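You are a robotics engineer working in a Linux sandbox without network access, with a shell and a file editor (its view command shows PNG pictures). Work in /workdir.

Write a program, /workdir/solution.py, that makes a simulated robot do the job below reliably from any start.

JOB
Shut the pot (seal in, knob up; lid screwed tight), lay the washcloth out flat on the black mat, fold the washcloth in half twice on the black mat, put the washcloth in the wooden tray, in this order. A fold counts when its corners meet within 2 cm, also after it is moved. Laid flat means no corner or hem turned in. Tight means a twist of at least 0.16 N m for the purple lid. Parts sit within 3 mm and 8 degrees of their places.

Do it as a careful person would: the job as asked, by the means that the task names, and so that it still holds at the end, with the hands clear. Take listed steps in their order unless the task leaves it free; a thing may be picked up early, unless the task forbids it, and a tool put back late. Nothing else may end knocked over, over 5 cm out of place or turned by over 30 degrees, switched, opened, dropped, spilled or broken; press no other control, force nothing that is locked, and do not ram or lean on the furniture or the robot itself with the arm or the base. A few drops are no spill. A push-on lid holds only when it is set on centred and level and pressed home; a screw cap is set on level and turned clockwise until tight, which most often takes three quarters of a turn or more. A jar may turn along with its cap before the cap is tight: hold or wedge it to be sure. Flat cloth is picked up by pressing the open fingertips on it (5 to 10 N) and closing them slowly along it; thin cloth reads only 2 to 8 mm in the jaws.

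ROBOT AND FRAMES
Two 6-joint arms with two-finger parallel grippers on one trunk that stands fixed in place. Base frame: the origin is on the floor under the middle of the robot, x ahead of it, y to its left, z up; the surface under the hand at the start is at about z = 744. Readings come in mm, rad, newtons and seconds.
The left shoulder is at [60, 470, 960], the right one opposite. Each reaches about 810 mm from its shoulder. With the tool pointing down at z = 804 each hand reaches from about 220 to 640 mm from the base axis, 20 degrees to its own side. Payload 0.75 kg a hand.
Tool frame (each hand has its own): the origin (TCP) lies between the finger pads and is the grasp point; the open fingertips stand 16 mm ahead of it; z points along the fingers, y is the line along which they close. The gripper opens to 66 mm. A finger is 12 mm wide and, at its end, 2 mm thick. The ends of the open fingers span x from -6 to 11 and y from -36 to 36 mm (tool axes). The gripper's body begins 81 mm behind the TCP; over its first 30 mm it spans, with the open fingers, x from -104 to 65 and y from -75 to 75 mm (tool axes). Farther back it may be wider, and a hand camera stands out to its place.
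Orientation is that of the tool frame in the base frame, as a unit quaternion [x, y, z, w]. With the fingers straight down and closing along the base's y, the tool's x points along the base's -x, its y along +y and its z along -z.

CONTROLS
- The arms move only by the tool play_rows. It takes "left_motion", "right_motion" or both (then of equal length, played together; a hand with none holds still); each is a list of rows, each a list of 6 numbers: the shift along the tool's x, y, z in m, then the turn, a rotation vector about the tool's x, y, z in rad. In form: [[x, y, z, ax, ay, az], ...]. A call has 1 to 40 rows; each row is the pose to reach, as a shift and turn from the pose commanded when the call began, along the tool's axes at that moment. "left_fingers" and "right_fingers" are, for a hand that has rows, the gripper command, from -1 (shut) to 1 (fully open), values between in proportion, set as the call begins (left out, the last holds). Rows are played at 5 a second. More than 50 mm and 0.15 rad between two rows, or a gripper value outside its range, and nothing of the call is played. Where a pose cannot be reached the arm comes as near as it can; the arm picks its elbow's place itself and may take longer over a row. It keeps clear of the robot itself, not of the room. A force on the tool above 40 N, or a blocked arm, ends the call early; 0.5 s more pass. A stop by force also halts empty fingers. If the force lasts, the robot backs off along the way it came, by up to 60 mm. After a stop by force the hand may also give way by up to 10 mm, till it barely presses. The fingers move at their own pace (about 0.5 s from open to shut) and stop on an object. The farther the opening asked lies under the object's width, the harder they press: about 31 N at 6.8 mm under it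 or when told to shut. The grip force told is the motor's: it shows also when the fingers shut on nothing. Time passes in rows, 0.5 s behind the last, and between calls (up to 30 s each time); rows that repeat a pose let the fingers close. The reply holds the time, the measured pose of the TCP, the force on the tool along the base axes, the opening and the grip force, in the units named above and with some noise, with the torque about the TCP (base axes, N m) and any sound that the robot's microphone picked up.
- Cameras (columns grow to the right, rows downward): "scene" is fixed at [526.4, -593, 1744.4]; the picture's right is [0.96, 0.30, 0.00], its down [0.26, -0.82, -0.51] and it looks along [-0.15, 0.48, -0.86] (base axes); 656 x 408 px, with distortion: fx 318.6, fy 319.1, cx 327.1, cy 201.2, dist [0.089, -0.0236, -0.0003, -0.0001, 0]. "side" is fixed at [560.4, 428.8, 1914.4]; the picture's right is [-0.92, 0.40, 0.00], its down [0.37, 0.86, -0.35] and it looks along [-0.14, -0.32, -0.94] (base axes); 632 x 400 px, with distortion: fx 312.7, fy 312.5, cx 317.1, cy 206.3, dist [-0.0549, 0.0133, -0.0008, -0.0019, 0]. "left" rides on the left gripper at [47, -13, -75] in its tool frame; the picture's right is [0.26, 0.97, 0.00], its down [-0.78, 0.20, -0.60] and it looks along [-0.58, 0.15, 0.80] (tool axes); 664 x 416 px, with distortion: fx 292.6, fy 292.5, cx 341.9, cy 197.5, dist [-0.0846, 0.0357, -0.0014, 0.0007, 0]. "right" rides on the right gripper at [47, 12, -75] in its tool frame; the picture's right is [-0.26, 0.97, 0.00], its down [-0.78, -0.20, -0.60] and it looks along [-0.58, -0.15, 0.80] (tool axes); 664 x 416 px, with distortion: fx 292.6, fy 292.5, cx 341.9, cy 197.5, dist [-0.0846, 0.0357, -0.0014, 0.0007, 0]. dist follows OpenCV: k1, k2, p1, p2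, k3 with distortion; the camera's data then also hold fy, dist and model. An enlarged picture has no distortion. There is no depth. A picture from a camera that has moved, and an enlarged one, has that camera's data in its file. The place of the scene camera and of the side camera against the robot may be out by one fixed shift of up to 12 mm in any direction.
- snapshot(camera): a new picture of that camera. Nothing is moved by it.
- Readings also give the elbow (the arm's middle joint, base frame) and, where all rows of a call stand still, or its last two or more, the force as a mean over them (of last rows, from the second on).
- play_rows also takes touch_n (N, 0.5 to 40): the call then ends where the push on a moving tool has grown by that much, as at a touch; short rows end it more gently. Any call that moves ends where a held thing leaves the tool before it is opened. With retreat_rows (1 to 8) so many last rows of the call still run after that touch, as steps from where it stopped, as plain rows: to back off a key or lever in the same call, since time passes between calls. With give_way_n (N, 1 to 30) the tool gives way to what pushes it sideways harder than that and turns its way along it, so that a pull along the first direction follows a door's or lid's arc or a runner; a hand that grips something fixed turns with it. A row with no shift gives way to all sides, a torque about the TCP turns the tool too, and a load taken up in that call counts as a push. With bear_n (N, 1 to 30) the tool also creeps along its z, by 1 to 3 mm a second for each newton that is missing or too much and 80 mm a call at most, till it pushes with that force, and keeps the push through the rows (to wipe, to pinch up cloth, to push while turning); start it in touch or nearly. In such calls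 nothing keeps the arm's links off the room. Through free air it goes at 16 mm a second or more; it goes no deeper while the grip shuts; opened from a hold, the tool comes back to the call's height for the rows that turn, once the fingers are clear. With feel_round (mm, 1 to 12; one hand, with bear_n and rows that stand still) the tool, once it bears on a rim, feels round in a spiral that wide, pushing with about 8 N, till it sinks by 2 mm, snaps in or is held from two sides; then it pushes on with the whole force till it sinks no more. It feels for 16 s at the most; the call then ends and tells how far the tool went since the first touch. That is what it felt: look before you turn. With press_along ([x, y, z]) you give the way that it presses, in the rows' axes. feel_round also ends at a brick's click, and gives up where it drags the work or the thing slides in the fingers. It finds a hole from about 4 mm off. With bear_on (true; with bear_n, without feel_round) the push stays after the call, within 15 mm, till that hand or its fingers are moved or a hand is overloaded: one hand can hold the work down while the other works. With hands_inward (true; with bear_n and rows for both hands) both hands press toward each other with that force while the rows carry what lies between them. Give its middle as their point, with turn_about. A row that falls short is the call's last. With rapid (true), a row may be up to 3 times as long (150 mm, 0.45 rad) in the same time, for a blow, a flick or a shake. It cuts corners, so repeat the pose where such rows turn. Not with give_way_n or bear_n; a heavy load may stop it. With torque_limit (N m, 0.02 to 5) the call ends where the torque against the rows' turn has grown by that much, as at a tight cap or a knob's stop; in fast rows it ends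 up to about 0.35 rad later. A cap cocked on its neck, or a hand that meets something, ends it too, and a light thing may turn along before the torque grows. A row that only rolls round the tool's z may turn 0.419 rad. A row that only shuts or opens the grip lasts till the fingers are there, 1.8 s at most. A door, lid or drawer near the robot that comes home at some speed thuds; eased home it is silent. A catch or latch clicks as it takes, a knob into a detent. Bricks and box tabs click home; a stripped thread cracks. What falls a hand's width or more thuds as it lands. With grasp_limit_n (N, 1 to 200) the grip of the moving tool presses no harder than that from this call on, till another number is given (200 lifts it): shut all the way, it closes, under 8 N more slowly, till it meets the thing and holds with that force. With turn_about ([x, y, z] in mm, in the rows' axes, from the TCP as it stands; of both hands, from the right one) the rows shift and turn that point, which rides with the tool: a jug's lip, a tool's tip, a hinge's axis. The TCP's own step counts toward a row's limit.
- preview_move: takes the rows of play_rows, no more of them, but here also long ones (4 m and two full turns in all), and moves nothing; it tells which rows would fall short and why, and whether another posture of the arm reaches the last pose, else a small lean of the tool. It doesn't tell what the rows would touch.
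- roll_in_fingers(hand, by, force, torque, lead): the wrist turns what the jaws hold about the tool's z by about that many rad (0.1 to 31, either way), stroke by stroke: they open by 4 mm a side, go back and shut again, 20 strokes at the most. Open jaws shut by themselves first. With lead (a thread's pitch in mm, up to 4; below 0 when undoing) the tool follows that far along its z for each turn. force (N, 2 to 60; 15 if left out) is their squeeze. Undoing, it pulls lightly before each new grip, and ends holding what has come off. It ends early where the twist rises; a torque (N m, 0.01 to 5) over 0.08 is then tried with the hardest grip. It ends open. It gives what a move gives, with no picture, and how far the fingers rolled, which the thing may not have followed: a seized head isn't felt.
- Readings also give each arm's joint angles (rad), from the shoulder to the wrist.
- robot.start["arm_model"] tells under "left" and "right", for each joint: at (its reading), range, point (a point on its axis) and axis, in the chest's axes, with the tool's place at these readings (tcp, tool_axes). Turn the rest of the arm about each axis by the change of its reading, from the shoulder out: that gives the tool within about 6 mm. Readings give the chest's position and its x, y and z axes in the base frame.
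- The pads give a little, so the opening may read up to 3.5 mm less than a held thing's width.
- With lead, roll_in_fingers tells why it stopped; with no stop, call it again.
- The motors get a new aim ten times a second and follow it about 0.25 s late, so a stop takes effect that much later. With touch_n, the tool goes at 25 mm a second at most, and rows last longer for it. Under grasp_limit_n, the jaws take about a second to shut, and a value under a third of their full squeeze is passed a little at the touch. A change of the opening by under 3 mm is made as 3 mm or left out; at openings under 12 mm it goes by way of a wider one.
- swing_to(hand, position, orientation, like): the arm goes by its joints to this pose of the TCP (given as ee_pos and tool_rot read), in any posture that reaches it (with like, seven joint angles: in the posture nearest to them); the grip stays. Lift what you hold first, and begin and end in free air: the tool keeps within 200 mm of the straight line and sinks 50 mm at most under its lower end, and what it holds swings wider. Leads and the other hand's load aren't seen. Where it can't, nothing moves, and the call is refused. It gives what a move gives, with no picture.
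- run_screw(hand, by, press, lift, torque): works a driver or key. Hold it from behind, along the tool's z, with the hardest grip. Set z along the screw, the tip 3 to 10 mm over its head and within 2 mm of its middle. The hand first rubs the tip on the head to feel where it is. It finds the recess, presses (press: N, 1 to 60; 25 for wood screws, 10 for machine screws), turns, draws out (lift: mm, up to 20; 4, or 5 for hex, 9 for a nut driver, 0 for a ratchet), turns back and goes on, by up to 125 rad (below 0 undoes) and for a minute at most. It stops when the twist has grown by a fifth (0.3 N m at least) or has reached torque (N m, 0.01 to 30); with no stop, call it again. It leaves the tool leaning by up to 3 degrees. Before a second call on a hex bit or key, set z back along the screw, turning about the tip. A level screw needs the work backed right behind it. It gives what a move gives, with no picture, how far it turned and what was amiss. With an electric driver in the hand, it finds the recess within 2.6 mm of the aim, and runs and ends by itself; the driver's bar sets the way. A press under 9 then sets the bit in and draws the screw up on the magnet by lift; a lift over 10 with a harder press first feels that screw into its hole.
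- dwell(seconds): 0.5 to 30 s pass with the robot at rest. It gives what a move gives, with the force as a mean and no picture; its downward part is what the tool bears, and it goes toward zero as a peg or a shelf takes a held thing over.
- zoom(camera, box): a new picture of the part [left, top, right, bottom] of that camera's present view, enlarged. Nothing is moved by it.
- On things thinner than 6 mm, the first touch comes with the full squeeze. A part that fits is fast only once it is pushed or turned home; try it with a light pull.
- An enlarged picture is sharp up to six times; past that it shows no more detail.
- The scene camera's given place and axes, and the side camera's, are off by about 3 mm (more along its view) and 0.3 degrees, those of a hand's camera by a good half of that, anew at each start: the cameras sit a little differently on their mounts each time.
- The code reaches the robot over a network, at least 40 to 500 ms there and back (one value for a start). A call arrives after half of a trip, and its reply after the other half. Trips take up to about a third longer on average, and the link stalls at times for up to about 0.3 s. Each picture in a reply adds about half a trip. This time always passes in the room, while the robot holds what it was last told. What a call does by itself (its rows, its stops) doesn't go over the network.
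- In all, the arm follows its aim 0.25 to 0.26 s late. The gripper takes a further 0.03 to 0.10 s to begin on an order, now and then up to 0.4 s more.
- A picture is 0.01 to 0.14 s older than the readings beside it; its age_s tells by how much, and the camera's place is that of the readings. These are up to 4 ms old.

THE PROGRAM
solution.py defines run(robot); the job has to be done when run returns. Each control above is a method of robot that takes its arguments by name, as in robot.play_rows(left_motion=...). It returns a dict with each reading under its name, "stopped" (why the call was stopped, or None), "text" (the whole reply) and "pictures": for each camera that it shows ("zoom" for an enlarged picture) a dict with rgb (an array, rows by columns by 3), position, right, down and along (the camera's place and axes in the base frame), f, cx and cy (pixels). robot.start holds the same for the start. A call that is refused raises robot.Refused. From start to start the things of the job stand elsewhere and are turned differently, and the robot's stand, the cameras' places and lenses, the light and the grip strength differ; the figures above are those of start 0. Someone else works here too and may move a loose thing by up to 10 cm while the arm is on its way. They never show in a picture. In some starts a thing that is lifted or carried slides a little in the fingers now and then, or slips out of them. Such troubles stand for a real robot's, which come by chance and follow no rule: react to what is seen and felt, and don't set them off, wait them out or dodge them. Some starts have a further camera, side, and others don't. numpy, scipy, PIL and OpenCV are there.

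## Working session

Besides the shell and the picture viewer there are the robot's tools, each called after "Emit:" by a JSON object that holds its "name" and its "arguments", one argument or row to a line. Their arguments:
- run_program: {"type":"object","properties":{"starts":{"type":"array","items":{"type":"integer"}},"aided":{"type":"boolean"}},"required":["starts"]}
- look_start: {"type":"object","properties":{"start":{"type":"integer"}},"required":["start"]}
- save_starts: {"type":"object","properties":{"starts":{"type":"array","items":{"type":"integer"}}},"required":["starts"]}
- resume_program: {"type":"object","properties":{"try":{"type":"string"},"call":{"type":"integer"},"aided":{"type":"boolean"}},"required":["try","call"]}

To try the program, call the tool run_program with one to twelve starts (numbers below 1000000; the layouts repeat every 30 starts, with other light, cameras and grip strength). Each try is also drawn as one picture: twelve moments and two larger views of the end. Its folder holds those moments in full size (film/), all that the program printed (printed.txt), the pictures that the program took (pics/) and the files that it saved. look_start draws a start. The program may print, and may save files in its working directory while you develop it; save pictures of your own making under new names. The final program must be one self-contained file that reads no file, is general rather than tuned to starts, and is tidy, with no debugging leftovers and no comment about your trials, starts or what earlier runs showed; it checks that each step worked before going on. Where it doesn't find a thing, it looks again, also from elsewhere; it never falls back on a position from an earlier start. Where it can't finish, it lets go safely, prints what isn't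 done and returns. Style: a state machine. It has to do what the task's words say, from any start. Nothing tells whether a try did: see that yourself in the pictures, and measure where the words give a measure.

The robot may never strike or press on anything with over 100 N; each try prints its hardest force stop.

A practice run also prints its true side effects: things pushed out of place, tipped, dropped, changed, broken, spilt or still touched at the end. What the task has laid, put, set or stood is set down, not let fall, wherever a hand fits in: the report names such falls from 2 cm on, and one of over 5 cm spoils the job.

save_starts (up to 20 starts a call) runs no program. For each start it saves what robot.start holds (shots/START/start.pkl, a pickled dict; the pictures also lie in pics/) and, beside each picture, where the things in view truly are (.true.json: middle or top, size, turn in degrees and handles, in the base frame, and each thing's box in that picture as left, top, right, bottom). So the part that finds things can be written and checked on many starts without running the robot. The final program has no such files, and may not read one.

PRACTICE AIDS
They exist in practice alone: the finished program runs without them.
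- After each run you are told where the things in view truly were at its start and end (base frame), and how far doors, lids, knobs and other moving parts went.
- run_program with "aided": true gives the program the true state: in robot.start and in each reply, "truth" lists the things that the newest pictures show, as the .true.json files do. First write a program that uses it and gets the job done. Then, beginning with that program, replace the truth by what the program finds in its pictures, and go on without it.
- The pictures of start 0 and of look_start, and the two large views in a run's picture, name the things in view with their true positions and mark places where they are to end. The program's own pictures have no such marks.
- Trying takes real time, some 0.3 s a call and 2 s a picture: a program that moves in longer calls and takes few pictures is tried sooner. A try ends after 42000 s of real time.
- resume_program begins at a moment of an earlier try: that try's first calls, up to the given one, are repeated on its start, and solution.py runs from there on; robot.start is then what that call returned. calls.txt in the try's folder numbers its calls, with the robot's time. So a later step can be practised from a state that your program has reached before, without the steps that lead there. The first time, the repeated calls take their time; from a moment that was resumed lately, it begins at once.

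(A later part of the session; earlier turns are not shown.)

```bash
cd /workdir && cat src/60_clothview.py src/65_clothmoves.py src/dev.py
```

```text
CLOTH_SIDE = 300.0
CLOTH_Z = MAT_Z + 1.5
FIRST_STRIPE, STRIPE_PITCH = 30.0, 60.0


def yellowness(colour):
    return -0.5 * colour[..., 0] + 2 * colour[..., 1]


def cloth_masks(colour, step):
    """Where a plan shows cloth, and where it shows the cloth's white stripes."""
    yellow = cv2.morphologyEx((yellowness(colour) > 0.62).astype(np.uint8), cv2.MORPH_OPEN, disc(2 / step))
    white = (colour[..., 2] > -0.05) & (colour[..., 0] < -0.2) & (cv2.dilate(yellow, disc(10 / step)) > 0)
    cloth = cv2.morphologyEx(yellow | white, cv2.MORPH_CLOSE, disc(7 / step))
    return cv2.morphologyEx(cloth, cv2.MORPH_OPEN, disc(2 / step)) > 0, (cloth > 0) & (yellow == 0)


def fit_line(points):
    """A point on the line, its direction from the first point to the last, and the largest miss."""
    middle = points.mean(axis=0)
    direction = np.linalg.svd(points - middle)[2][0]
    direction = direction * np.sign(direction @ (points[-1] - points[0]) + 1e-9)
    return middle, direction, np.abs((points - middle) @ across(direction)).max()


def crossing(a, along_a, b, along_b):
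    return a + along_a * ((b - a) @ across(along_b)) / (along_a @ across(along_b) + 1e-9)


class Corner:
    """A sharp bend of the cloth's outline. Its score tells how much it is like a flat corner of the hem."""

    def __init__(self, view, index):
        lines = [fit_line(view.along(index, way * np.arange(8, 41, 2))) for way in (1, -1)]
        self.index = index
        self.legs = np.array([line[1] for line in lines])
        self.angle = np.arccos(np.clip(self.legs[0] @ self.legs[1], -1, 1))
        self.inward = unit(self.legs.sum(axis=0))
        self.place = crossing(*lines[0][:2], *lines[1][:2])
        if length(self.place - view.outline[index]) > 10:
            self.place = view.outline[index]
        self.hems = [view.straight_run(index, way) for way in (1, -1)]
        square = abs(self.angle - np.pi / 2) < 0.3 and max(line[2] for line in lines) < 3.5
        self.score = max(self.pattern(view, *legs) for legs in (self.legs, self.legs[::-1])) if square else 0.0

    def pattern(self, view, along, other):
        """The share of a stripe along one hem that is white, less the share of white beside it."""
        def white(offsets):
            places = self.place + np.arange(6, 43, 4)[:, None, None] * along + np.array(offsets)[:, None] * other
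            return view.at(view.stripes, places).mean()

        return max(white(stripe + np.array([-2, 0, 2])) - 2 * white(stripe + np.array([-21, -17, -13, 13, 17]))
                   for stripe in FIRST_STRIPE + np.array([-3, 0, 3]))


class ClothView:
    """The cloth as several pictures show it from above."""

    def __init__(self, plan, pictures, z=CLOTH_Z):
        self.plan = plan
        seen = np.array([plan.draw(picture, z, picture.hidden) < 0.5 for picture in pictures])
        masks, stripes = np.swapaxes([cloth_masks(plan.draw(picture, z), plan.step) for picture in pictures], 0, 1)
        self.stripes = ((stripes & seen).sum(axis=0) / np.maximum(seen.sum(axis=0), 1)).astype(np.float32)
        self.unseen = cv2.dilate((~seen.any(axis=0)).astype(np.float32), disc(4 / plan.step))
        mask = (masks & seen).any(axis=0) & (masks | ~seen).all(axis=0)
        contours = cv2.findContours(mask.astype(np.uint8), cv2.RETR_EXTERNAL, cv2.CHAIN_APPROX_NONE)[0]
        contour = max(contours, key=cv2.contourArea, default=None)
        self.area = 0.0 if contour is None else cv2.contourArea(contour) * plan.step ** 2
        self.found = self.area > 1200
        if self.found:
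            self.mask = cv2.drawContours(np.zeros(plan.shape, np.uint8), [contour], -1, 1, -1) > 0
            self.middle = plan.xy[self.mask].mean(axis=0)
            self.trace(plan.place(contour[:, 0]))
            self.corners = [Corner(self, index) for index in self.bends()]
        dump_view(self, pictures, seen, z)  # DEV

    def trace(self, points):
        """The outline, a point every 2 mm, anticlockwise."""
        if (across(points - self.middle) * (np.roll(points, -1, axis=0) - points)).sum() < 0:
            points = points[::-1]
        points = np.mean([np.roll(points, k, axis=0) for k in range(-1, 2)], axis=0)
        run = np.r_[0, np.cumsum(np.linalg.norm(np.diff(points, axis=0, append=points[:1]), axis=1))]
        marks = np.arange(0, run[-1], 2.0)
        self.outline = np.column_stack([np.interp(marks, run[:-1], c, period=run[-1]) for c in points.T])
        self.clear = self.at(self.unseen, self.outline[None])[0] < 0.5

    def at(self, image, places):
        cells = self.plan.cell(places).astype(np.float32)
        return cv2.remap(image, cells[..., 0], cells[..., 1], cv2.INTER_LINEAR, borderMode=cv2.BORDER_REPLICATE)

    def along(self, index, distance):
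        return self.outline[(index + np.round(np.asarray(distance) / 2).astype(int)) % len(self.outline)]

    def bends(self):
        """Where the outline is in clear view and turns outwards most sharply."""
        ahead = unit(np.roll(self.outline, -10, axis=0) - self.outline)
        behind = unit(self.outline - np.roll(self.outline, 10, axis=0))
        bend = np.arctan2((across(behind) * ahead).sum(axis=1), (behind * ahead).sum(axis=1))
        near = range(-10, 11)
        sharpest = bend >= np.max([np.roll(bend, k) for k in near], axis=0)
        return np.flatnonzero(sharpest & (bend > 0.8) & np.all([np.roll(self.clear, k) for k in near], axis=0))

    def straight_run(self, index, way):
        """How far the outline runs on from a corner without a kink."""
        for distance in range(24, int(CLOTH_SIDE), 6):
            first, last = (self.along(index, way * np.array([start, start + 16])) for start in (8, distance))
            if (unit(first[1] - first[0]) @ unit(last[1] - last[0]) < 0.9
                    or not self.clear[(index + way * (distance + 16) // 2) % len(self.clear)]):
                break
        return distance + 6

    @property
    def true_corners(self):
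        return [corner for corner in self.corners if corner.score > 0.5] if self.found else []


def nip_offset(axes):
    """From the TCP to where the fingertips meet the table: their lower corner if the hand leans."""
    lean = np.clip(-axes[2, 0] / 0.25, 0, 1)
    return axes @ [2.5 + 7 * lean, 0, FINGER_TIP]


def nip_pose(nip, axes):
    return Pose(nip - nip_offset(axes), axes)


def nip_of(pose):
    return pose.p + nip_offset(pose.R)


def carry_pose(arm, tip, yaw, least_tilt=0.0):
    """Fingertips at tip, swung out from the shoulder no more than reach demands; drawn in if need be."""
    tip = np.array(tip, float)
    for _ in range(40):
        for tilt in np.arange(least_tilt, 1.6, 0.03):
            pose = nip_pose(tip, tool_axes(yaw, tilt, arm.azimuth(tip)))
            if arm.reaches(pose, arm.STRETCH - 5):
                pose.yaw = yaw
                return pose
        tip = tip - 8 * at_height(heading(arm.azimuth(tip)), 0.0)
    raise Trouble(f"the {arm.name} hand cannot carry the cloth there")


def pinch_pose(arm, tip, yaw, freedom=0.0):
    """Both fingertips level at tip, closing across yaw give or take freedom; None if out of reach."""
    best, best_cost = None, np.inf
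    azimuth = arm.azimuth(tip)
    for change in np.arange(-freedom, freedom + 0.01, 0.1) if freedom else [0.0]:
        turned = azimuth + wrap(yaw + change - azimuth, np.pi)
        for tilt in np.arange(0.0, 0.85, 0.04):
            pose = nip_pose(tip, tool_axes(turned, tilt))
            if arm.reaches(pose):
                cost = 2 * tilt ** 2 + change ** 2
                if cost < best_cost:
                    best, best_cost = pose, cost
                    best.yaw = turned
                break
    return best


def watch_pose(arm, target, distance=540.0):
    """The camera sees target between the open fingers, from as steeply above as it can."""
    target = at_height(target, MAT_Z)
    azimuth = arm.azimuth(target)
    sight = unit([0, 0, FINGER_TIP] - arm.mount.p)
    side = unit(np.cross(sight, np.cross([0, 1, 0], sight)))
    for slant in np.arange(0.2, 1.3, 0.04):
        aimed = tool_axes(azimuth, slant)
        axes = aimed @ np.array([np.cross(side, sight), side, sight])
        pose = Pose(target - distance * aimed[:, 2] - axes @ arm.mount.p, axes)
        if arm.reaches(pose, arm.STRETCH - 15):
            break
    return pose


def aim_pose(arm, eye, target):
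    """The camera stands at eye and sees target between the open fingers."""
    sight = unit([0, 0, FINGER_TIP] - arm.mount.p)
    side = unit(np.cross(sight, np.cross([0, 1, 0], sight)))
    line = unit(target - eye)
    axes = tool_axes(bearing(line), np.arccos(-line[2])) @ np.array([np.cross(side, sight), side, sight])
    return Pose(eye - axes @ arm.mount.p, axes)


def hanging_length(picture, tip):
    """How far the cloth hangs down from tip; 0 if it does not."""
    step = 2.0
    sideways = at_height(across(unit((tip - picture.pose.p)[:2])), 0.0)
    drops, offsets = np.arange(0, tip[2] - MAT_Z, step), np.arange(-200, 201, step)
    pixels = picture.project(tip - drops[:, None, None] * UP + offsets[:, None] * sideways)
    cloth = cloth_masks(picture.sample(pixels), step)[0]
    labels = cv2.connectedComponents(cloth.astype(np.uint8))[1]
    below = labels[(drops > 20) & (drops < 120)][:, np.abs(offsets) < 50]
    dump('hang', picture.sample(pixels, picture.rgb.astype(np.float32)) * (0.6 + 0.4 * cloth[..., None]))  # DEV
    if (below > 0).mean() < 0.15:
        return 0.0
    return float(drops[(labels == np.bincount(below[below > 0]).argmax()).any(axis=1)].max())


import pickle, time, io, traceback  # DEV
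np.set_printoptions(precision=1, suppress=True, linewidth=220)  # DEV
_DEV = dict(calls=0, t=0.0, truth={}, f=None, quiet=False, t0=time.time())  # DEV
TRUTH = _DEV['truth']  # DEV
def log(*a):  # DEV
    if _DEV['quiet']: print(*a); return  # DEV
    if _DEV['f'] is None: _DEV['f'] = open('log.txt', 'w')  # DEV
    a = [round(float(x), 2) if isinstance(x, (float, np.floating)) else x for x in a]  # DEV
    print('[%d %.0fs]' % (_DEV['calls'], _DEV['t']), *a, file=_DEV['f'], flush=True)  # DEV
def note_reply(control, args, r):  # DEV
    _DEV['calls'] += 1; _DEV['t'] = r.get('time', _DEV['t'])  # DEV
    for t in r.get('truth') or []: TRUTH[t['name']] = t  # DEV
    if r.get('stopped'): log('   stopped:', r['stopped'])  # DEV
    extra = {k: v for k, v in r.items() if not (k in ('stopped', 'text', 'time', 'truth', 'pictures', 'taken', 'arm_model', 'stops so far') or k.startswith(('left_', 'right_', 'chest')) or 'joints allow' in k or 'of its own' in k)}  # DEV
    if extra: log('   told:', extra)  # DEV
def note_picture(camera, p):  # DEV
    d = {k: v for k, v in vars(p).items() if k not in ('rgb', 'colour', 'hidden')}  # DEV
    d = {k: (v.p, v.R) if isinstance(v, Pose) else v for k, v in d.items()}  # DEV
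    p.number = _DEV['calls']  # DEV
    _DEV.setdefault('pics', {})[_DEV['calls']] = dict(d, camera=camera, truth=dict(TRUTH), rgb=cv2.imencode('.png', p.rgb)[1] if _DEV.get('keep') else None, hidden=cv2.imencode('.png', (p.hidden > .5).astype(np.uint8))[1] if _DEV.get('keep') else None)  # DEV
def keep(name, value):  # DEV
    pickle.dump(value, open(name + '.pkl', 'wb'))  # DEV
def dump(name, rgb):  # DEV
    if not _DEV['quiet']: cv2.imwrite('d%03d_%s.jpg' % (_DEV['calls'], name), np.nan_to_num(rgb).astype(np.uint8)[..., ::-1])  # DEV
def finish_dev():  # DEV
    keep('pics', _DEV.get('pics', {})); log('real seconds', time.time() - _DEV['t0'])  # DEV
def checkpoint(name, thing):  # DEV
    import copyreg  # DEV
    class P(pickle.Pickler):  # DEV
        def persistent_id(self, o):  # DEV
            if o is _DEV.get('robot'): return 'robot'  # DEV
            if isinstance(o, type) and globals().get(o.__name__) is o and o.__module__ == Pose.__module__: return o.__name__  # DEV
    P(open('ck_%s.pkl' % name, 'wb')).dump((thing, _DEV['calls'], dict(TRUTH))); log('checkpoint', name)  # DEV
def restore(path):  # DEV
    class U(pickle.Unpickler):  # DEV
        def persistent_load(self, i): return _DEV.get('robot') if i == 'robot' else globals()[i]  # DEV
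    thing, _DEV['calls'], t = U(open(path, 'rb')).load(); TRUTH.update(t)  # DEV
    return thing  # DEV
def dump_view(v, pictures, seen, z):  # DEV
    plan = v.plan; ims = [np.nan_to_num(plan.draw(p, z, p.rgb.astype(np.float32))) * (0.4 + 0.6 * s[..., None]) for p, s in zip(pictures, seen)]  # DEV
    ims = [np.ascontiguousarray(i.astype(np.uint8)) for i in ims]  # DEV
    if v.found:  # DEV
        for im in ims:  # DEV
            cv2.polylines(im, [plan.cell(v.outline).round().astype(np.int32)], True, (255, 0, 0), 1)  # DEV
            for c in v.corners:  # DEV
                q = plan.cell(c.place).astype(int).tolist(); cv2.circle(im, q, 4, (0, 255, 0) if c.score > .5 else (255, 0, 255), 1)  # DEV
                cv2.putText(im, '%.1f' % c.score, (q[0] + 5, q[1]), 0, .35, (255, 255, 255))  # DEV
        x = plan.cell(v.outline); a = np.maximum(x.min(0).astype(int) - 30, 0); b = x.max(0).astype(int) + 30  # DEV
        ims = [i[a[1]:b[1], a[0]:b[0]] for i in ims]  # DEV
        log('view area %.2f' % (v.area / 90000), [(c.place.round().astype(int).tolist(), int(np.degrees(c.angle)), round(float(c.score), 1), c.hems) for c in v.corners])  # DEV
    v.image = np.hstack(ims); dump('view', v.image)  # DEV
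```

```bash
cd /workdir && cat exp/base.py exp/c4.py exp/f1.py exp/f2.py exp/f3.py; cat mk show queue.txt tools/flow.py tools/off.py tools/mont.py
```

```text
def begin(robot):
    _DEV['robot']=robot; _DEV['keep']=True
    rig=Rig(robot); note_reply('start',{},robot.start); _DEV['calls']=0
    mat=find_mat(rig.first['scene']); calibrate_arms(rig,mat); park(rig)
    for a in rig.arms: a.walls=mat.centre+[300,630]
    rig.off=np.r_[mat.centre-TRUTH['black mat']['top'][:2],0] if TRUTH else np.zeros(3)
    return rig,mat
def resume(robot,V):
    _DEV['robot']=robot; _DEV['keep']=True
    return restore('/workdir/runs/%s.pkl'%V['ck'])
def corners(rig): return np.array(TRUTH['washcloth']['own_corners'])+rig.off
def logcloth(rig):
    if TRUTH: log('cloth',corners(rig).round(0).astype(int).tolist(),'open',TRUTH['washcloth']['lies_open'],'top',TRUTH['washcloth']['top_z'])
def st(tag,*arms):
    for a in arms: log(tag,a.name,'nip',nip_of(a.pose),'F',a.force,'open',a.opening)
def see(rig,centre,half=230,zs=(744,),cams=('scene',),name='see'):
    box=np.array([[centre[0]+a*half,centre[1]+b*half,z] for a in(-1,1) for b in(-1,1) for z in zs])
    P=[rig.look_at(c,box) for c in cams]
    dump(name,np.hstack([p.rgb for p in P])); logcloth(rig)
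    return P
def watch(rig,arms,target,half=(280,320),distance=540):
    rig.move({a:[within_reach(a,Pose(at_height(a.pose.p,max(a.pose.p[2],860)),a.pose.R)),watch_pose(a,target,distance)] for a in arms},speed=200,rest=2,openings={a:66 for a in arms})
    P=[rig.look(a.name) for a in arms]; logcloth(rig)
    return ClothView(Plan(target,half,1.5),P)
def pinch(rig,goals,opening=44,force=6):
    rig.move({a:[within_reach(a,P.shifted([0,0,90])),P.shifted([0,0,20]),P.shifted([0,0,8])] for a,P in goals.items()},openings={a:opening for a in goals})
    for a in goals:
        d=(a.pose.R.T@-UP).tolist(); log('goal',nip_of(goals[a]),'yaw',np.degrees(goals[a].yaw),'tilt',np.degrees(np.arccos(-goals[a].R[2,2])))
        rig.still([a],5,bear_n=force,press_along=d); st('bear',a)
        rig.still([a],3,{a:0},bear_n=force,press_along=d,grasp_limit_n=30); st('shut',a)
        a.yaw=goals[a].yaw
def lead(rig,tracks,speed=150,**kw):
    goals={}
    for a,tr in tracks.items():
        goals[a]=[]; t0,y0=nip_of(a.pose),a.yaw
        for tip,yaw in tr:
            for i in range(1,5): goals[a].append(carry_pose(a,t0+(tip-t0)*i/4,y0+(yaw-y0)*i/4))
            t0,y0=np.array(tip),yaw
        a.yaw=y0
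    return rig.move(goals,speed=speed,**kw)
def release(rig,arms,w=40):
    rig.still(arms,2,{a:w for a in arms})
def run(robot):
    try: main(robot)
    except Exception: log(traceback.format_exc()); print('EXC')
    finally: finish_dev()
def variant():
    import glob,os
    Q=eval(open('/workdir/queue.txt').read()); first=Q[0]
    n=len(set(os.path.basename(d)[:3] for d in glob.glob('/workdir/runs/*') if os.path.basename(d)[:3]>=first and os.path.exists(d+'/log.txt') and os.path.realpath(d)!=os.path.realpath('.')))
    log('variant',n,Q[1+n],os.getcwd()); return Q[1+n]
def close_up(rig,points,name,half=45,cams=('scene','side')):
    ims=[]
    for p in points:
        box=np.array([[p[0]+a*half,p[1]+b*half,z] for a in(-1,1) for b in(-1,1) for z in (744,790)])
        for c in cams: ims.append(cv2.resize(rig.look_at(c,box).rgb[:,120:540],(280,277)))
    dump(name,np.hstack(ims)); logcloth(rig)
def mismatch(rig):
    c=corners(rig); a=[c[0]-c[1],c[3]-c[2]]; b=[c[0]-c[3],c[1]-c[2]]
    log('MISMATCH',np.round(min(a,b,key=lambda t:np.abs(t).sum())).tolist(),'all',np.linalg.norm(c[:,None]-c,axis=2).max())
def arc(a,e,y1,h):
    s=nip_of(a.pose); tr=[]
    for u in np.linspace(0,np.pi,7)[1:]:
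        k=(1-np.cos(u))/2; tr.append((s+(e-s)*k+UP*h*np.sin(u),a.yaw+(y1-a.yaw)*k))
    return tr
def extreme(v,d): return v.outline[np.argmax(v.outline@np.array(d,float))]
def scoop(rig,a,corner,inward,deep=24,out=10,roll=0.1,force=4,freedom=0.3,step=6,z=746):
    """inner finger stays deep inside corner"""
    w=deep+out; I=corner+deep*inward
    P=pinch_pose(a,at_height(I,z),bearing(inward)+np.pi/2,freedom); c=across(heading(P.yaw)); c=c*np.sign(c@inward); a.yaw=P.yaw
    axes=turn(roll*at_height(-across(c),0.))@P.R
    def at(w,z): return Pose(at_height(I-c*w/2,z)-nip_offset(P.R)+FINGER_TIP*(P.R[:,2]-axes[:,2]),axes)
    G=at(w,z); nip=lambda: a.pose.tip+nip_offset(P.R)-FINGER_TIP*P.R[:,2]
    rig.move({a:[within_reach(a,G.shifted([0,0,70])),G.shifted([0,0,25]),G.shifted([0,0,10])]},openings={a:w},rest=1)
    log('scoop',a.name,'I',I,'yaw',np.degrees(P.yaw),'tilt',np.degrees(np.arccos(-P.R[2,2])),'err',nip()[:2]-(I-c*w/2),nip()[2])
    d=(a.pose.R.T@-UP).tolist()
    rig.still([a],5,bear_n=force,press_along=d)
    tr=[]
    while True:
        n=nip(); tr.append((round(a.opening),round((n[:2]+c*a.opening/2-I)@c,1),round((n[:2]-I)@across(c),1),round(n[2]-744,1),round(a.force[2])))
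        if w==0: break
        w=w-step if w-step>=12 else 0
        e=np.clip((I-c*w/2-n[:2])@c,-3,9)*c
        row=np.r_[a.reading.R.T@at_height(e,0.)/1000,0,0,0].tolist()
        rig.call('play_rows',**{a.name+'_motion':[row]*(1 if w else 3),a.name+'_fingers':2*w/66-1},bear_n=force,press_along=d,grasp_limit_n=30)
    log('  (open,inner drift,side,z,F)',[tuple(float(x) for x in t) for t in tr],a.opening)
def peek(rig,arms,name):
    dump(name,np.hstack([cv2.resize(rig.look(a.name).rgb,(498,312)) for a in arms])); logcloth(rig)
def hang(rig,mat,a,over):
    b=rig.other(a); H=at_height(mat.place([-110,a.side*40]),MAT_Z+450)
    t=a.pose.tip; y=a.azimuth(H)
    lead(rig,{a:[(t+[0,0,60],a.yaw),(at_height(over,MAT_Z+400),a.yaw),(H,y)]},speed=180)
    eye=b.shoulder+[230,b.side*-40,-10]
    rig.move({b:aim_pose(b,eye,a.pose.tip-[0,0,260])},speed=200,rest=2,openings={b:66})
    h=hanging_length(rig.look(b.name),a.pose.tip); logcloth(rig); log('HANG',h,'true',a.pose.tip[2]-corners(rig)[:,2].min(),'held at',np.sort(np.linalg.norm(corners(rig)-a.pose.tip,axis=1)))
    return h
def trail(rig,mat,a,h,drag=170):
    b=rig.other(a); rig.move({b:rest_pose(b).shifted([-40,b.side*60,0])},speed=200)
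    S=mat.place([-180,-a.side*170]); d=unit(mat.place([100,a.side*330])-S); y=a.azimuth(at_height(mat.place([-100,0]),0))
    lead(rig,{a:[(at_height(S,MAT_Z+h+25),y)]},speed=180,rest=3)
    S=a.pose.tip[:2]
    lead(rig,{a:[(at_height(S+d*130,MAT_Z+h-45),y),(at_height(S+d*(drag+h-70),MAT_Z+90),y),(at_height(S+d*(drag+h-30),MAT_Z+20),y)]},speed=150,rest=1); st('trailed',a)
def tail(v,head):
    A=max(v.corners,key=lambda c:length(c.place-head[:2])); W=length(A.place-head[:2]); log('tail',A.place,W,A.score,'err',np.linalg.norm(corners(RIG)[:,:2]-A.place,axis=1).min()); return A,W
def main(robot):
    global RIG
    rig,mat=begin(robot); L,R=rig.arms; RIG=rig
    c=np.array(TRUTH['washcloth']['centre'])+rig.off
    yc=np.clip(0,mat.centre[1]-45,mat.centre[1]+45)
    v=watch(rig,[L],c[:2])
    for i in np.argsort(-np.linalg.norm(v.outline-v.middle,axis=1))[::3]:
        p=v.outline[i]; d=unit(v.middle-p); P=pinch_pose(L,at_height(p+20*d,746),bearing(d),1.0)
        if P is not None: break
    onhem=False
    for attempt in range(4):
        pinch(rig,{L:P},opening=36)
        h=hang(rig,mat,L,v.middle)
        if h==0: return
        trail(rig,mat,L,h); head=L.pose.tip
        if onhem and 325<h<395: break
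        release(rig,[L]); v=watch(rig,[L,R],(head[:2]+mat.place([-150,-100]))/2); park(rig,[R]); A,W=tail(v,head)
        w=(1,-1)[int(np.argmax(A.hems))]; d=min(max(A.hems)-8,80); onhem=h>260 and d>45
        if onhem:
            t=unit(v.along(A.index,w*d)-v.along(A.index,w*(d-25))); P=pinch_pose(L,at_height(v.along(A.index,w*d)+w*10*across(t),745),bearing(t),1.5)
        else: P=pinch_pose(L,at_height(A.place+20*A.inward,745),bearing(A.inward),1.5)
    else: return
    v=watch(rig,[R],mat.place([-90,-30])); A,W=tail(v,head)
    pinch(rig,{R:pinch_pose(R,at_height(A.place+20*A.inward,745),bearing(A.inward),.8)},opening=34)
    W=max(length(L.pose.tip-R.pose.tip)-5,h-35); log('W',W)
    def both(x,z,W): return {a:np.array([mat.centre[0]+x,yc+a.side*W/2,MAT_Z+z]) for a in rig.arms}
    def spun():
        d=wrap(np.pi/2-bearing(L.pose.tip-R.pose.tip)); return {a:a.yaw+d for a in rig.arms}
    Y=spun(); T=[both(-230,255,W),both(-110,185,W),both(70,70,W),both(110,20,W)]
    lead(rig,{a:[(a.pose.tip+[0,0,180],a.yaw),(T[0][a],Y[a])] for a in rig.arms},rest=4); see(rig,mat.place([-230,0]),200,(760,1050))
    lead(rig,{a:[(t[a],Y[a]) for t in T[1:]] for a in rig.arms},rest=1)
    release(rig,[L]); v=watch(rig,[L],mat.place([-60,0]))
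    D=min(v.corners,key=lambda k:k.place[0]); log('D',D.place,D.score,length(D.place-R.pose.tip[:2]),'err',np.linalg.norm(corners(RIG)[:,:2]-D.place,axis=1).min())
    if abs(length(D.place-R.pose.tip[:2])-280)>45: return
    pinch(rig,{L:pinch_pose(L,at_height(D.place+20*D.inward,745),bearing(D.inward),.8)},opening=34)
    W=268; Y=spun(); log('yaws',np.degrees(list(Y.values())))
    T=[both(-50,200,W),both(170,310,W),both(90,240,W),both(-130,55,W),both(-180,8,W)]
    lead(rig,{a:[(T[0][a],Y[a]),(T[1][a],Y[a])] for a in rig.arms},rest=4); see(rig,mat.place([100,0]),200,(760,1050))
    lead(rig,{a:[(t[a],Y[a]) for t in T[2:]] for a in rig.arms},rest=1)
    release(rig,rig.arms); v=watch(rig,[L,R],mat.place([-50,0]))
    checkpoint('flat',(rig,mat))
def main(robot):
    V=variant(); rig,mat=resume(robot,V); L,R=rig.arms
    v=watch(rig,[L,R],mat.place([-50,-30]))
    K={(fx,a):v.outline[np.argmax(v.outline@[fx,a.side])] for fx in(-1,1) for a in rig.arms}
    f=V['from']; goals={}; ends={}
    for a in rig.arms:
        inw=unit([-f,-a.side]); inw2=unit([f,-a.side]); tip=at_height(K[f,a]+V['inset']*inw,745)
        if V['kind']=='scoop':
            if f<0: y0=-a.side*np.radians(135); y1=-a.side*np.radians(45); P=Pose.with_tip(tip,tool_axes(y0)); P.yaw=y0
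            else: P=pinch_pose(a,tip,-a.side*np.radians(45)); y1=-a.side*np.radians(135)
        else:
            P=pinch_pose(a,tip,bearing(inw)); y1=P.yaw+V.get('spin',0)*a.side
        goals[a]=P; ends[a]=(at_height(K[-f,a]+V['end']*inw2,752),y1)
    pinch(rig,goals,opening=V['w'])
    close_up(rig,[a.pose.tip for a in rig.arms],'pinched')
    tr={}
    for a in rig.arms:
        s=a.pose.tip; e,y1=ends[a]; tr[a]=[]
        for u in np.linspace(0,np.pi,7)[1:]:
            k=(1-np.cos(u))/2; tr[a].append((s+(e-s)*k+UP*V['h']*np.sin(u),a.yaw+(y1-a.yaw)*k))
    lead(rig,tr,speed=120,rest=2); st('end',L,R); log('ends',[e[0] for e in ends.values()])
    close_up(rig,[a.pose.tip for a in rig.arms],'laid')
    release(rig,rig.arms,26)
    rig.move({a:a.pose.shifted([0,0,50]) for a in rig.arms},speed=80)
    v=watch(rig,[L,R],mat.place([-50,-30])); mismatch(rig)
    checkpoint('fold1',(rig,mat))
def main(robot):
    V=variant(); rig,mat=resume(robot,V); L,R=rig.arms
    v=watch(rig,[L,R],mat.place([-110,-40])); u=V['u']
    p=extreme(v,[-1,1])*(1-u)+extreme(v,[1,1])*u
    pinch(rig,{L:pinch_pose(L,at_height(p+[0,-V['inset']],745),0,0.3)},opening=V['w'])
    close_up(rig,[L.pose.tip],'pinched')
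    s=nip_of(L.pose); lead(rig,{L:[(s+[0,10,12],L.yaw),(s+[0,V['pull'],25],L.yaw)]},speed=100,rest=1)
    v=watch(rig,[R],mat.place([-110,-70]))
    e=at_height(extreme(v,[-1,-1])*(1-u)+extreme(v,[1,-1])*u+[0,V['end']],756)
    tr=arc(L,e,0,V['h'])
    lead(rig,{L:tr[:3]},speed=120); see(rig,e+[0,150,0],130,(744,880),name='mid')
    lead(rig,{L:tr[3:]},speed=100,rest=2); st('end',L); log('e',e)
    close_up(rig,[L.pose.tip],'laid',90)
    release(rig,[L],26); rig.move({L:L.pose.shifted([0,0,50])},speed=80)
    v=watch(rig,[L,R],mat.place([-110,-20])); mismatch(rig)
    checkpoint('fold2',(rig,mat))
    # to the tray
    u=V['u2']; p=extreme(v,[-1,-1])*(1-u)+extreme(v,[-1,1])*u; park(rig,[L])
    pinch(rig,{R:pinch_pose(R,at_height(p+[V['inset2'],0],745),np.pi/2,0.3)},opening=V['w2'])
    close_up(rig,[R.pose.tip],'pinched')
    T=np.array(TRUTH['cloth tray']['top'])+rig.off; s=nip_of(R.pose); y=R.yaw; dy=[0,(u-.5)*140,0]
    lead(rig,{R:[(s+[40,0,90],y),(s+[80,0,200],y),(T+dy+[120,0,200],y),(T+dy+[120,0,165],y)]},speed=120,rest=2); see(rig,T+[100,0,0],130,(744,950),name='hang')
    lead(rig,{R:[(T+dy+[50,0,115],y),(T+dy+[-50,0,35],y),(T+dy+[-75,0,8],y)]},speed=100,rest=1)
    release(rig,[R],26); rig.move({R:R.pose.shifted([0,0,50])},speed=80)
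    v=watch(rig,[R],T[:2],distance=400); mismatch(rig); close_up(rig,[T],'end',110)
def main(robot):
    V=variant(); rig,mat=resume(robot,V); L,R=rig.arms
    v=watch(rig,[L,R],mat.place([-110,-40]))
    kw=V['kw']
    scoop(rig,R,extreme(v,[1,-1]),unit([-1,1]),**kw); logcloth(rig)
    scoop(rig,L,extreme(v,[-1,-1]),unit([1,1]),**kw)
    close_up(rig,[L.pose.tip,R.pose.tip],'pinched')
    W=length(nip_of(L.pose)-nip_of(R.pose)); log('W',W); yc=0; xn=mat.centre[0]-210
    m=(nip_of(L.pose)+nip_of(R.pose))/2; b0=bearing(nip_of(L.pose)-nip_of(R.pose)); Y0={a:a.yaw for a in rig.arms}; Y1={L:-np.pi/2,R:-np.radians(70)}
    def both(p,k): 
        b=b0+wrap(np.pi/2-b0)*k
        return {a:(np.array(p,float)+a.side*W/2*at_height(heading(b),0.),Y0[a]+(Y1[a]-Y0[a])*k) for a in rig.arms}
    def go(T,**kw):
        for a in rig.arms: a.least=0.0
        goals={a:[carry_pose(a,*t[a],least_tilt=0.45 if a is L else 0.25) for t in T] for a in rig.arms}
        r=rig.move(goals,**kw)
        for a in rig.arms: a.yaw=T[-1][a][1]
    top=np.array([m[0],m[1]+150,744+320]); S=np.array([xn-20,yc,744+300])
    go([both(m+[0,20,60],0),both(m+[0,100,200],0),both(top,0)]+[both(top+(S-top)*k,k) for k in(.25,.5,.75,1)],speed=130,rest=3)
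    see(rig,S,130,(744,1060),name='hang')
    go([both([xn+70,yc,744+235],1),both([xn+200,yc,744+140],1)],speed=110,rest=2)
    see(rig,[xn+100,0],130,(744,900),name='half'); peek(rig,rig.arms,'peek')
    C=corners(rig); lo=C[np.argsort(C[:,2])[:2]].mean(axis=0); log('tail',lo)
    e=np.array([lo[0]+V['end'],lo[1]-V['end']-W/2,744+12]); s=np.array([xn+200,yc,744+140])
    go([both(s+(e-s)*k+UP*h,1) for k,h in((.3,15),(.6,22),(.85,15),(1,0))],speed=100,rest=2); st('end',L,R)
    close_up(rig,[e+[60,0,0]],'laid',100)
    release(rig,rig.arms,26); rig.move({a:a.pose.shifted([0,0,50]) for a in rig.arms},speed=80)
    v=watch(rig,[L,R],mat.place([-110,-20])); mismatch(rig)
    checkpoint('fold2',(rig,mat))
#!/bin/bash
# dev build: core + the given experiment files
cd /workdir; cat src/10_geometry.py src/dev.py src/[2-8]*.py "$@" > solution.py; python3 -m py_compile solution.py
#!/bin/bash
# show RUNDIR firstcall lastcall [cols] [scale] : montage of pictures
cd /workdir; f=$(ls $1/pics/*.png | awk -F/ -v a=$2 -v b=$3 '{n=$NF+0; if(n>=a&&n<=b)print}')
python3 tools/mont.py viz/a.png ${4:-4} ${5:-0.7} $f
['017',
 dict(ck='014_start9/ck_fold1',end=14,kw=dict(deep=24,out=10,roll=0.1,force=4)),
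]
import sys
from PIL import Image, ImageDraw
# flow layout: out scale files
def flow(files,out,scale=1.0,W=1500):
    ims=[Image.open(f).convert('RGB') for f in files]
    ims=[i.resize((int(i.width*scale*(0.6 if i.width==664 else 1)),int(i.height*scale*(0.6 if i.width==664 else 1))),Image.LANCZOS) for i in ims]
    x=y=h=0;pos=[]
    for i in ims:
        if x+i.width>W and x: x=0;y+=h+3;h=0
        pos.append((x,y));x+=i.width+3;h=max(h,i.height)
    M=Image.new('RGB',(max(p[0]+i.width for p,i in zip(pos,ims)),y+h))
    for f,i,p in zip(files,ims,pos):
        t=f.split('start')[-1].replace('.jpg','').replace('_view',''); d=ImageDraw.Draw(i); d.rectangle((0,0,6*len(t)+4,11),fill=(0,0,0)); d.text((2,0),t,fill=(255,255,0)); M.paste(i,p)
    M.save(out)
flow(sys.argv[2:],'/workdir/viz/a.png',float(sys.argv[1]))
# offline access to the solution's code
import glob, pickle, numpy as np
src=''.join(open(f).read() for f in ['/workdir/src/10_geometry.py','/workdir/src/dev.py']+sorted(glob.glob('/workdir/src/[2-8]*.py')))
exec(compile(src,'sol','exec'))
_DEV['quiet']=True
def start(s): return pickle.load(open(f'/workdir/shots/{s}/start.pkl','rb'))
def runpics(d):
    out={}
    for n,r in pickle.load(open(d+'/pics.pkl','rb')).items():
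        if r['rgb'] is None: continue
        p=Picture(dict(rgb=cv2.imdecode(r['rgb'],1),position=r['pose'][0],right=r['pose'][1][:,0],down=r['pose'][1][:,1],along=r['pose'][1][:,2],f=r['focal'][0],fy=r['focal'][1],cx=r['centre'][0],cy=r['centre'][1],dist=r['distortion']),r['table_colour'])
        p.camera=r['camera']; p.truth=r['truth']; p.number=n
        if r.get('tool'): p.tool=Pose(*r['tool'])
        if r.get('hidden') is not None: p.hidden=cv2.imdecode(r['hidden'],0).astype(np.float32)
        out[n]=p
    return out
import sys
from PIL import Image, ImageDraw
def mont(files,out,cols=3,scale=1.0,labels=None):
    ims=[Image.open(f).convert('RGB') if isinstance(f,str) else f for f in files]
    w=int(max(i.width for i in ims)*scale);h=int(max(i.height for i in ims)*scale)
    rows=(len(ims)+cols-1)//cols
    M=Image.new('RGB',(w*cols,h*rows))
    for k,i in enumerate(ims):
        i=i.resize((int(i.width*scale),int(i.height*scale)),Image.LANCZOS)
        d=ImageDraw.Draw(i); t=labels[k] if labels else (files[k][-34:] if isinstance(files[k],str) else str(k))
        d.rectangle((0,0,6*len(t)+4,12),fill=(0,0,0)); d.text((2,0),t,fill=(255,255,0))
        M.paste(i,((k%cols)*w,(k//cols)*h))
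    M.save(out)
if __name__=='__main__':
    mont(sys.argv[4:],sys.argv[1],int(sys.argv[2]),float(sys.argv[3]))
```

View /workdir/start0/pics/000_scene.png

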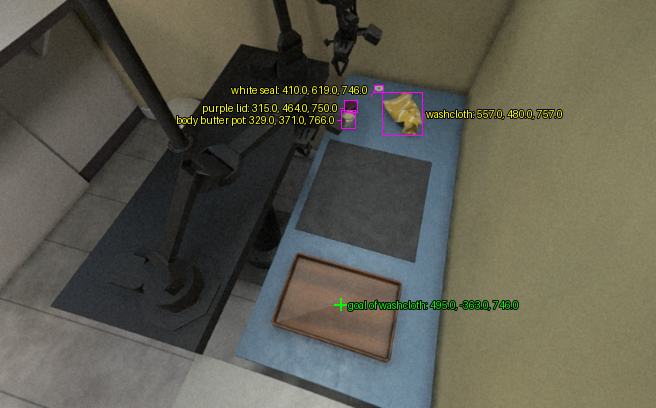

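```bash
cd /workdir && cut -c1-260 runs/015_start9/log.txt | grep -v "view area" | head -40; ls runs/015_start9 runs/016_start9; python3 tools/flow.py 0.9 runs/015_start9/d*.jpg
```

```text
[0 0s] variant 0 {'ck': '014_start9/ck_fold1', 'u': 0.5, 'inset': 10, 'w': 40, 'pull': 70, 'end': 6, 'h': 105, 'u2': 0.5, 'inset2': 12, 'w2': 48} /workdir/runs/015_start9
[90 186s] cloth [[309, -138, 747], [309, -140, 745], [310, 153, 749], [310, 149, 753]] open 0.5 top 755.0
[91 191s] goal [382.9 143.9 745. ] yaw 0.0 tilt 0.0
[92 193s] bear left nip [384.8 141.6 746. ] F [-0.6  0.7  3.9] open 39.8
[93 194s] shut left nip [380.4 137.7 747. ] F [-2.6  0.4  8.4] open 2.2
[95 194s] cloth [[301, -124, 745], [309, -139, 745], [314, 156, 745], [317, 163, 749]] open 0.47 top 763.0
[98 199s] cloth [[307, -53, 745], [323, -74, 745], [317, 224, 748], [327, 236, 754]] open 0.48 top 786.0
[100 203s] cloth [[307, -51, 745], [323, -72, 745], [342, 122, 854], [348, 120, 859]] open 0.3 top 887.0
[101 207s] end left nip [387.6 -66.7 756.2] F [-1.1  0.9  3.8] open 2.2
[101 207s] e [387.8 -63.6 756. ]
[103 207s] cloth [[306, -50, 745], [323, -72, 745], [337, -38, 761], [335, -51, 770]] open 0.24 top 796.0
[108 219s] cloth [[306, -50, 745], [323, -72, 745], [339, -94, 756], [334, -111, 753]] open 0.28 top 780.0
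[108 219s] MISMATCH [[-17.0, 22.0, 0.0], [-5.0, -17.0, -3.0]] all 67.59
[108 219s] checkpoint fold2
[110 226s] goal [333.2 -24.7 745. ] yaw 90.0 tilt 0.0
[111 228s] bear right nip [332.5 -25.4 747.9] F [-1.  -1.4  7. ] open 47.6
[112 231s] shut right nip [337.8 -27.1 748.6] F [ 1.8  0.5 10.3] open 6.6
[114 231s] cloth [[306, -50, 745], [323, -72, 745], [327, -92, 760], [331, -109, 760]] open 0.27 top 777.0
[116 240s] cloth [[627, -286, 747], [576, -247, 747], [667, -359, 899], [670, -364, 873]] open 0.22 top 921.0
[121 252s] cloth [[592, -296, 747], [556, -250, 747], [427, -335, 747], [491, -324, 747]] open 0.26 top 787.0
[121 252s] MISMATCH [[36.0, -46.0, 0.0], [64.0, 11.0, 0.0]] all 169.55
[123 252s] cloth [[592, -296, 747], [556, -250, 747], [427, -335, 747], [491, -324, 747]] open 0.26 top 787.0
[123 252s] real seconds 338.92
runs/015_start9:
calls.txt
ck_fold2.pkl
d090_view.jpg
d095_pinched.jpg
d098_view.jpg
d100_mid.jpg
d103_laid.jpg
d108_view.jpg
d114_pinched.jpg
d116_hang.jpg
d121_view.jpg
d123_end.jpg
film
film.png
log.txt
pics
pics.pkl
printed.txt
solution.py

runs/016_start9:
calls.txt
ck_fold2.pkl
d090_view.jpg
d095_pinched.jpg
d098_view.jpg
d100_mid.jpg
d103_laid.jpg
d108_view.jpg
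d114_pinched.jpg
d116_hang.jpg
d121_view.jpg
d123_end.jpg
film
film.png
log.txt
pics
pics.pkl
printed.txt
solution.py
```

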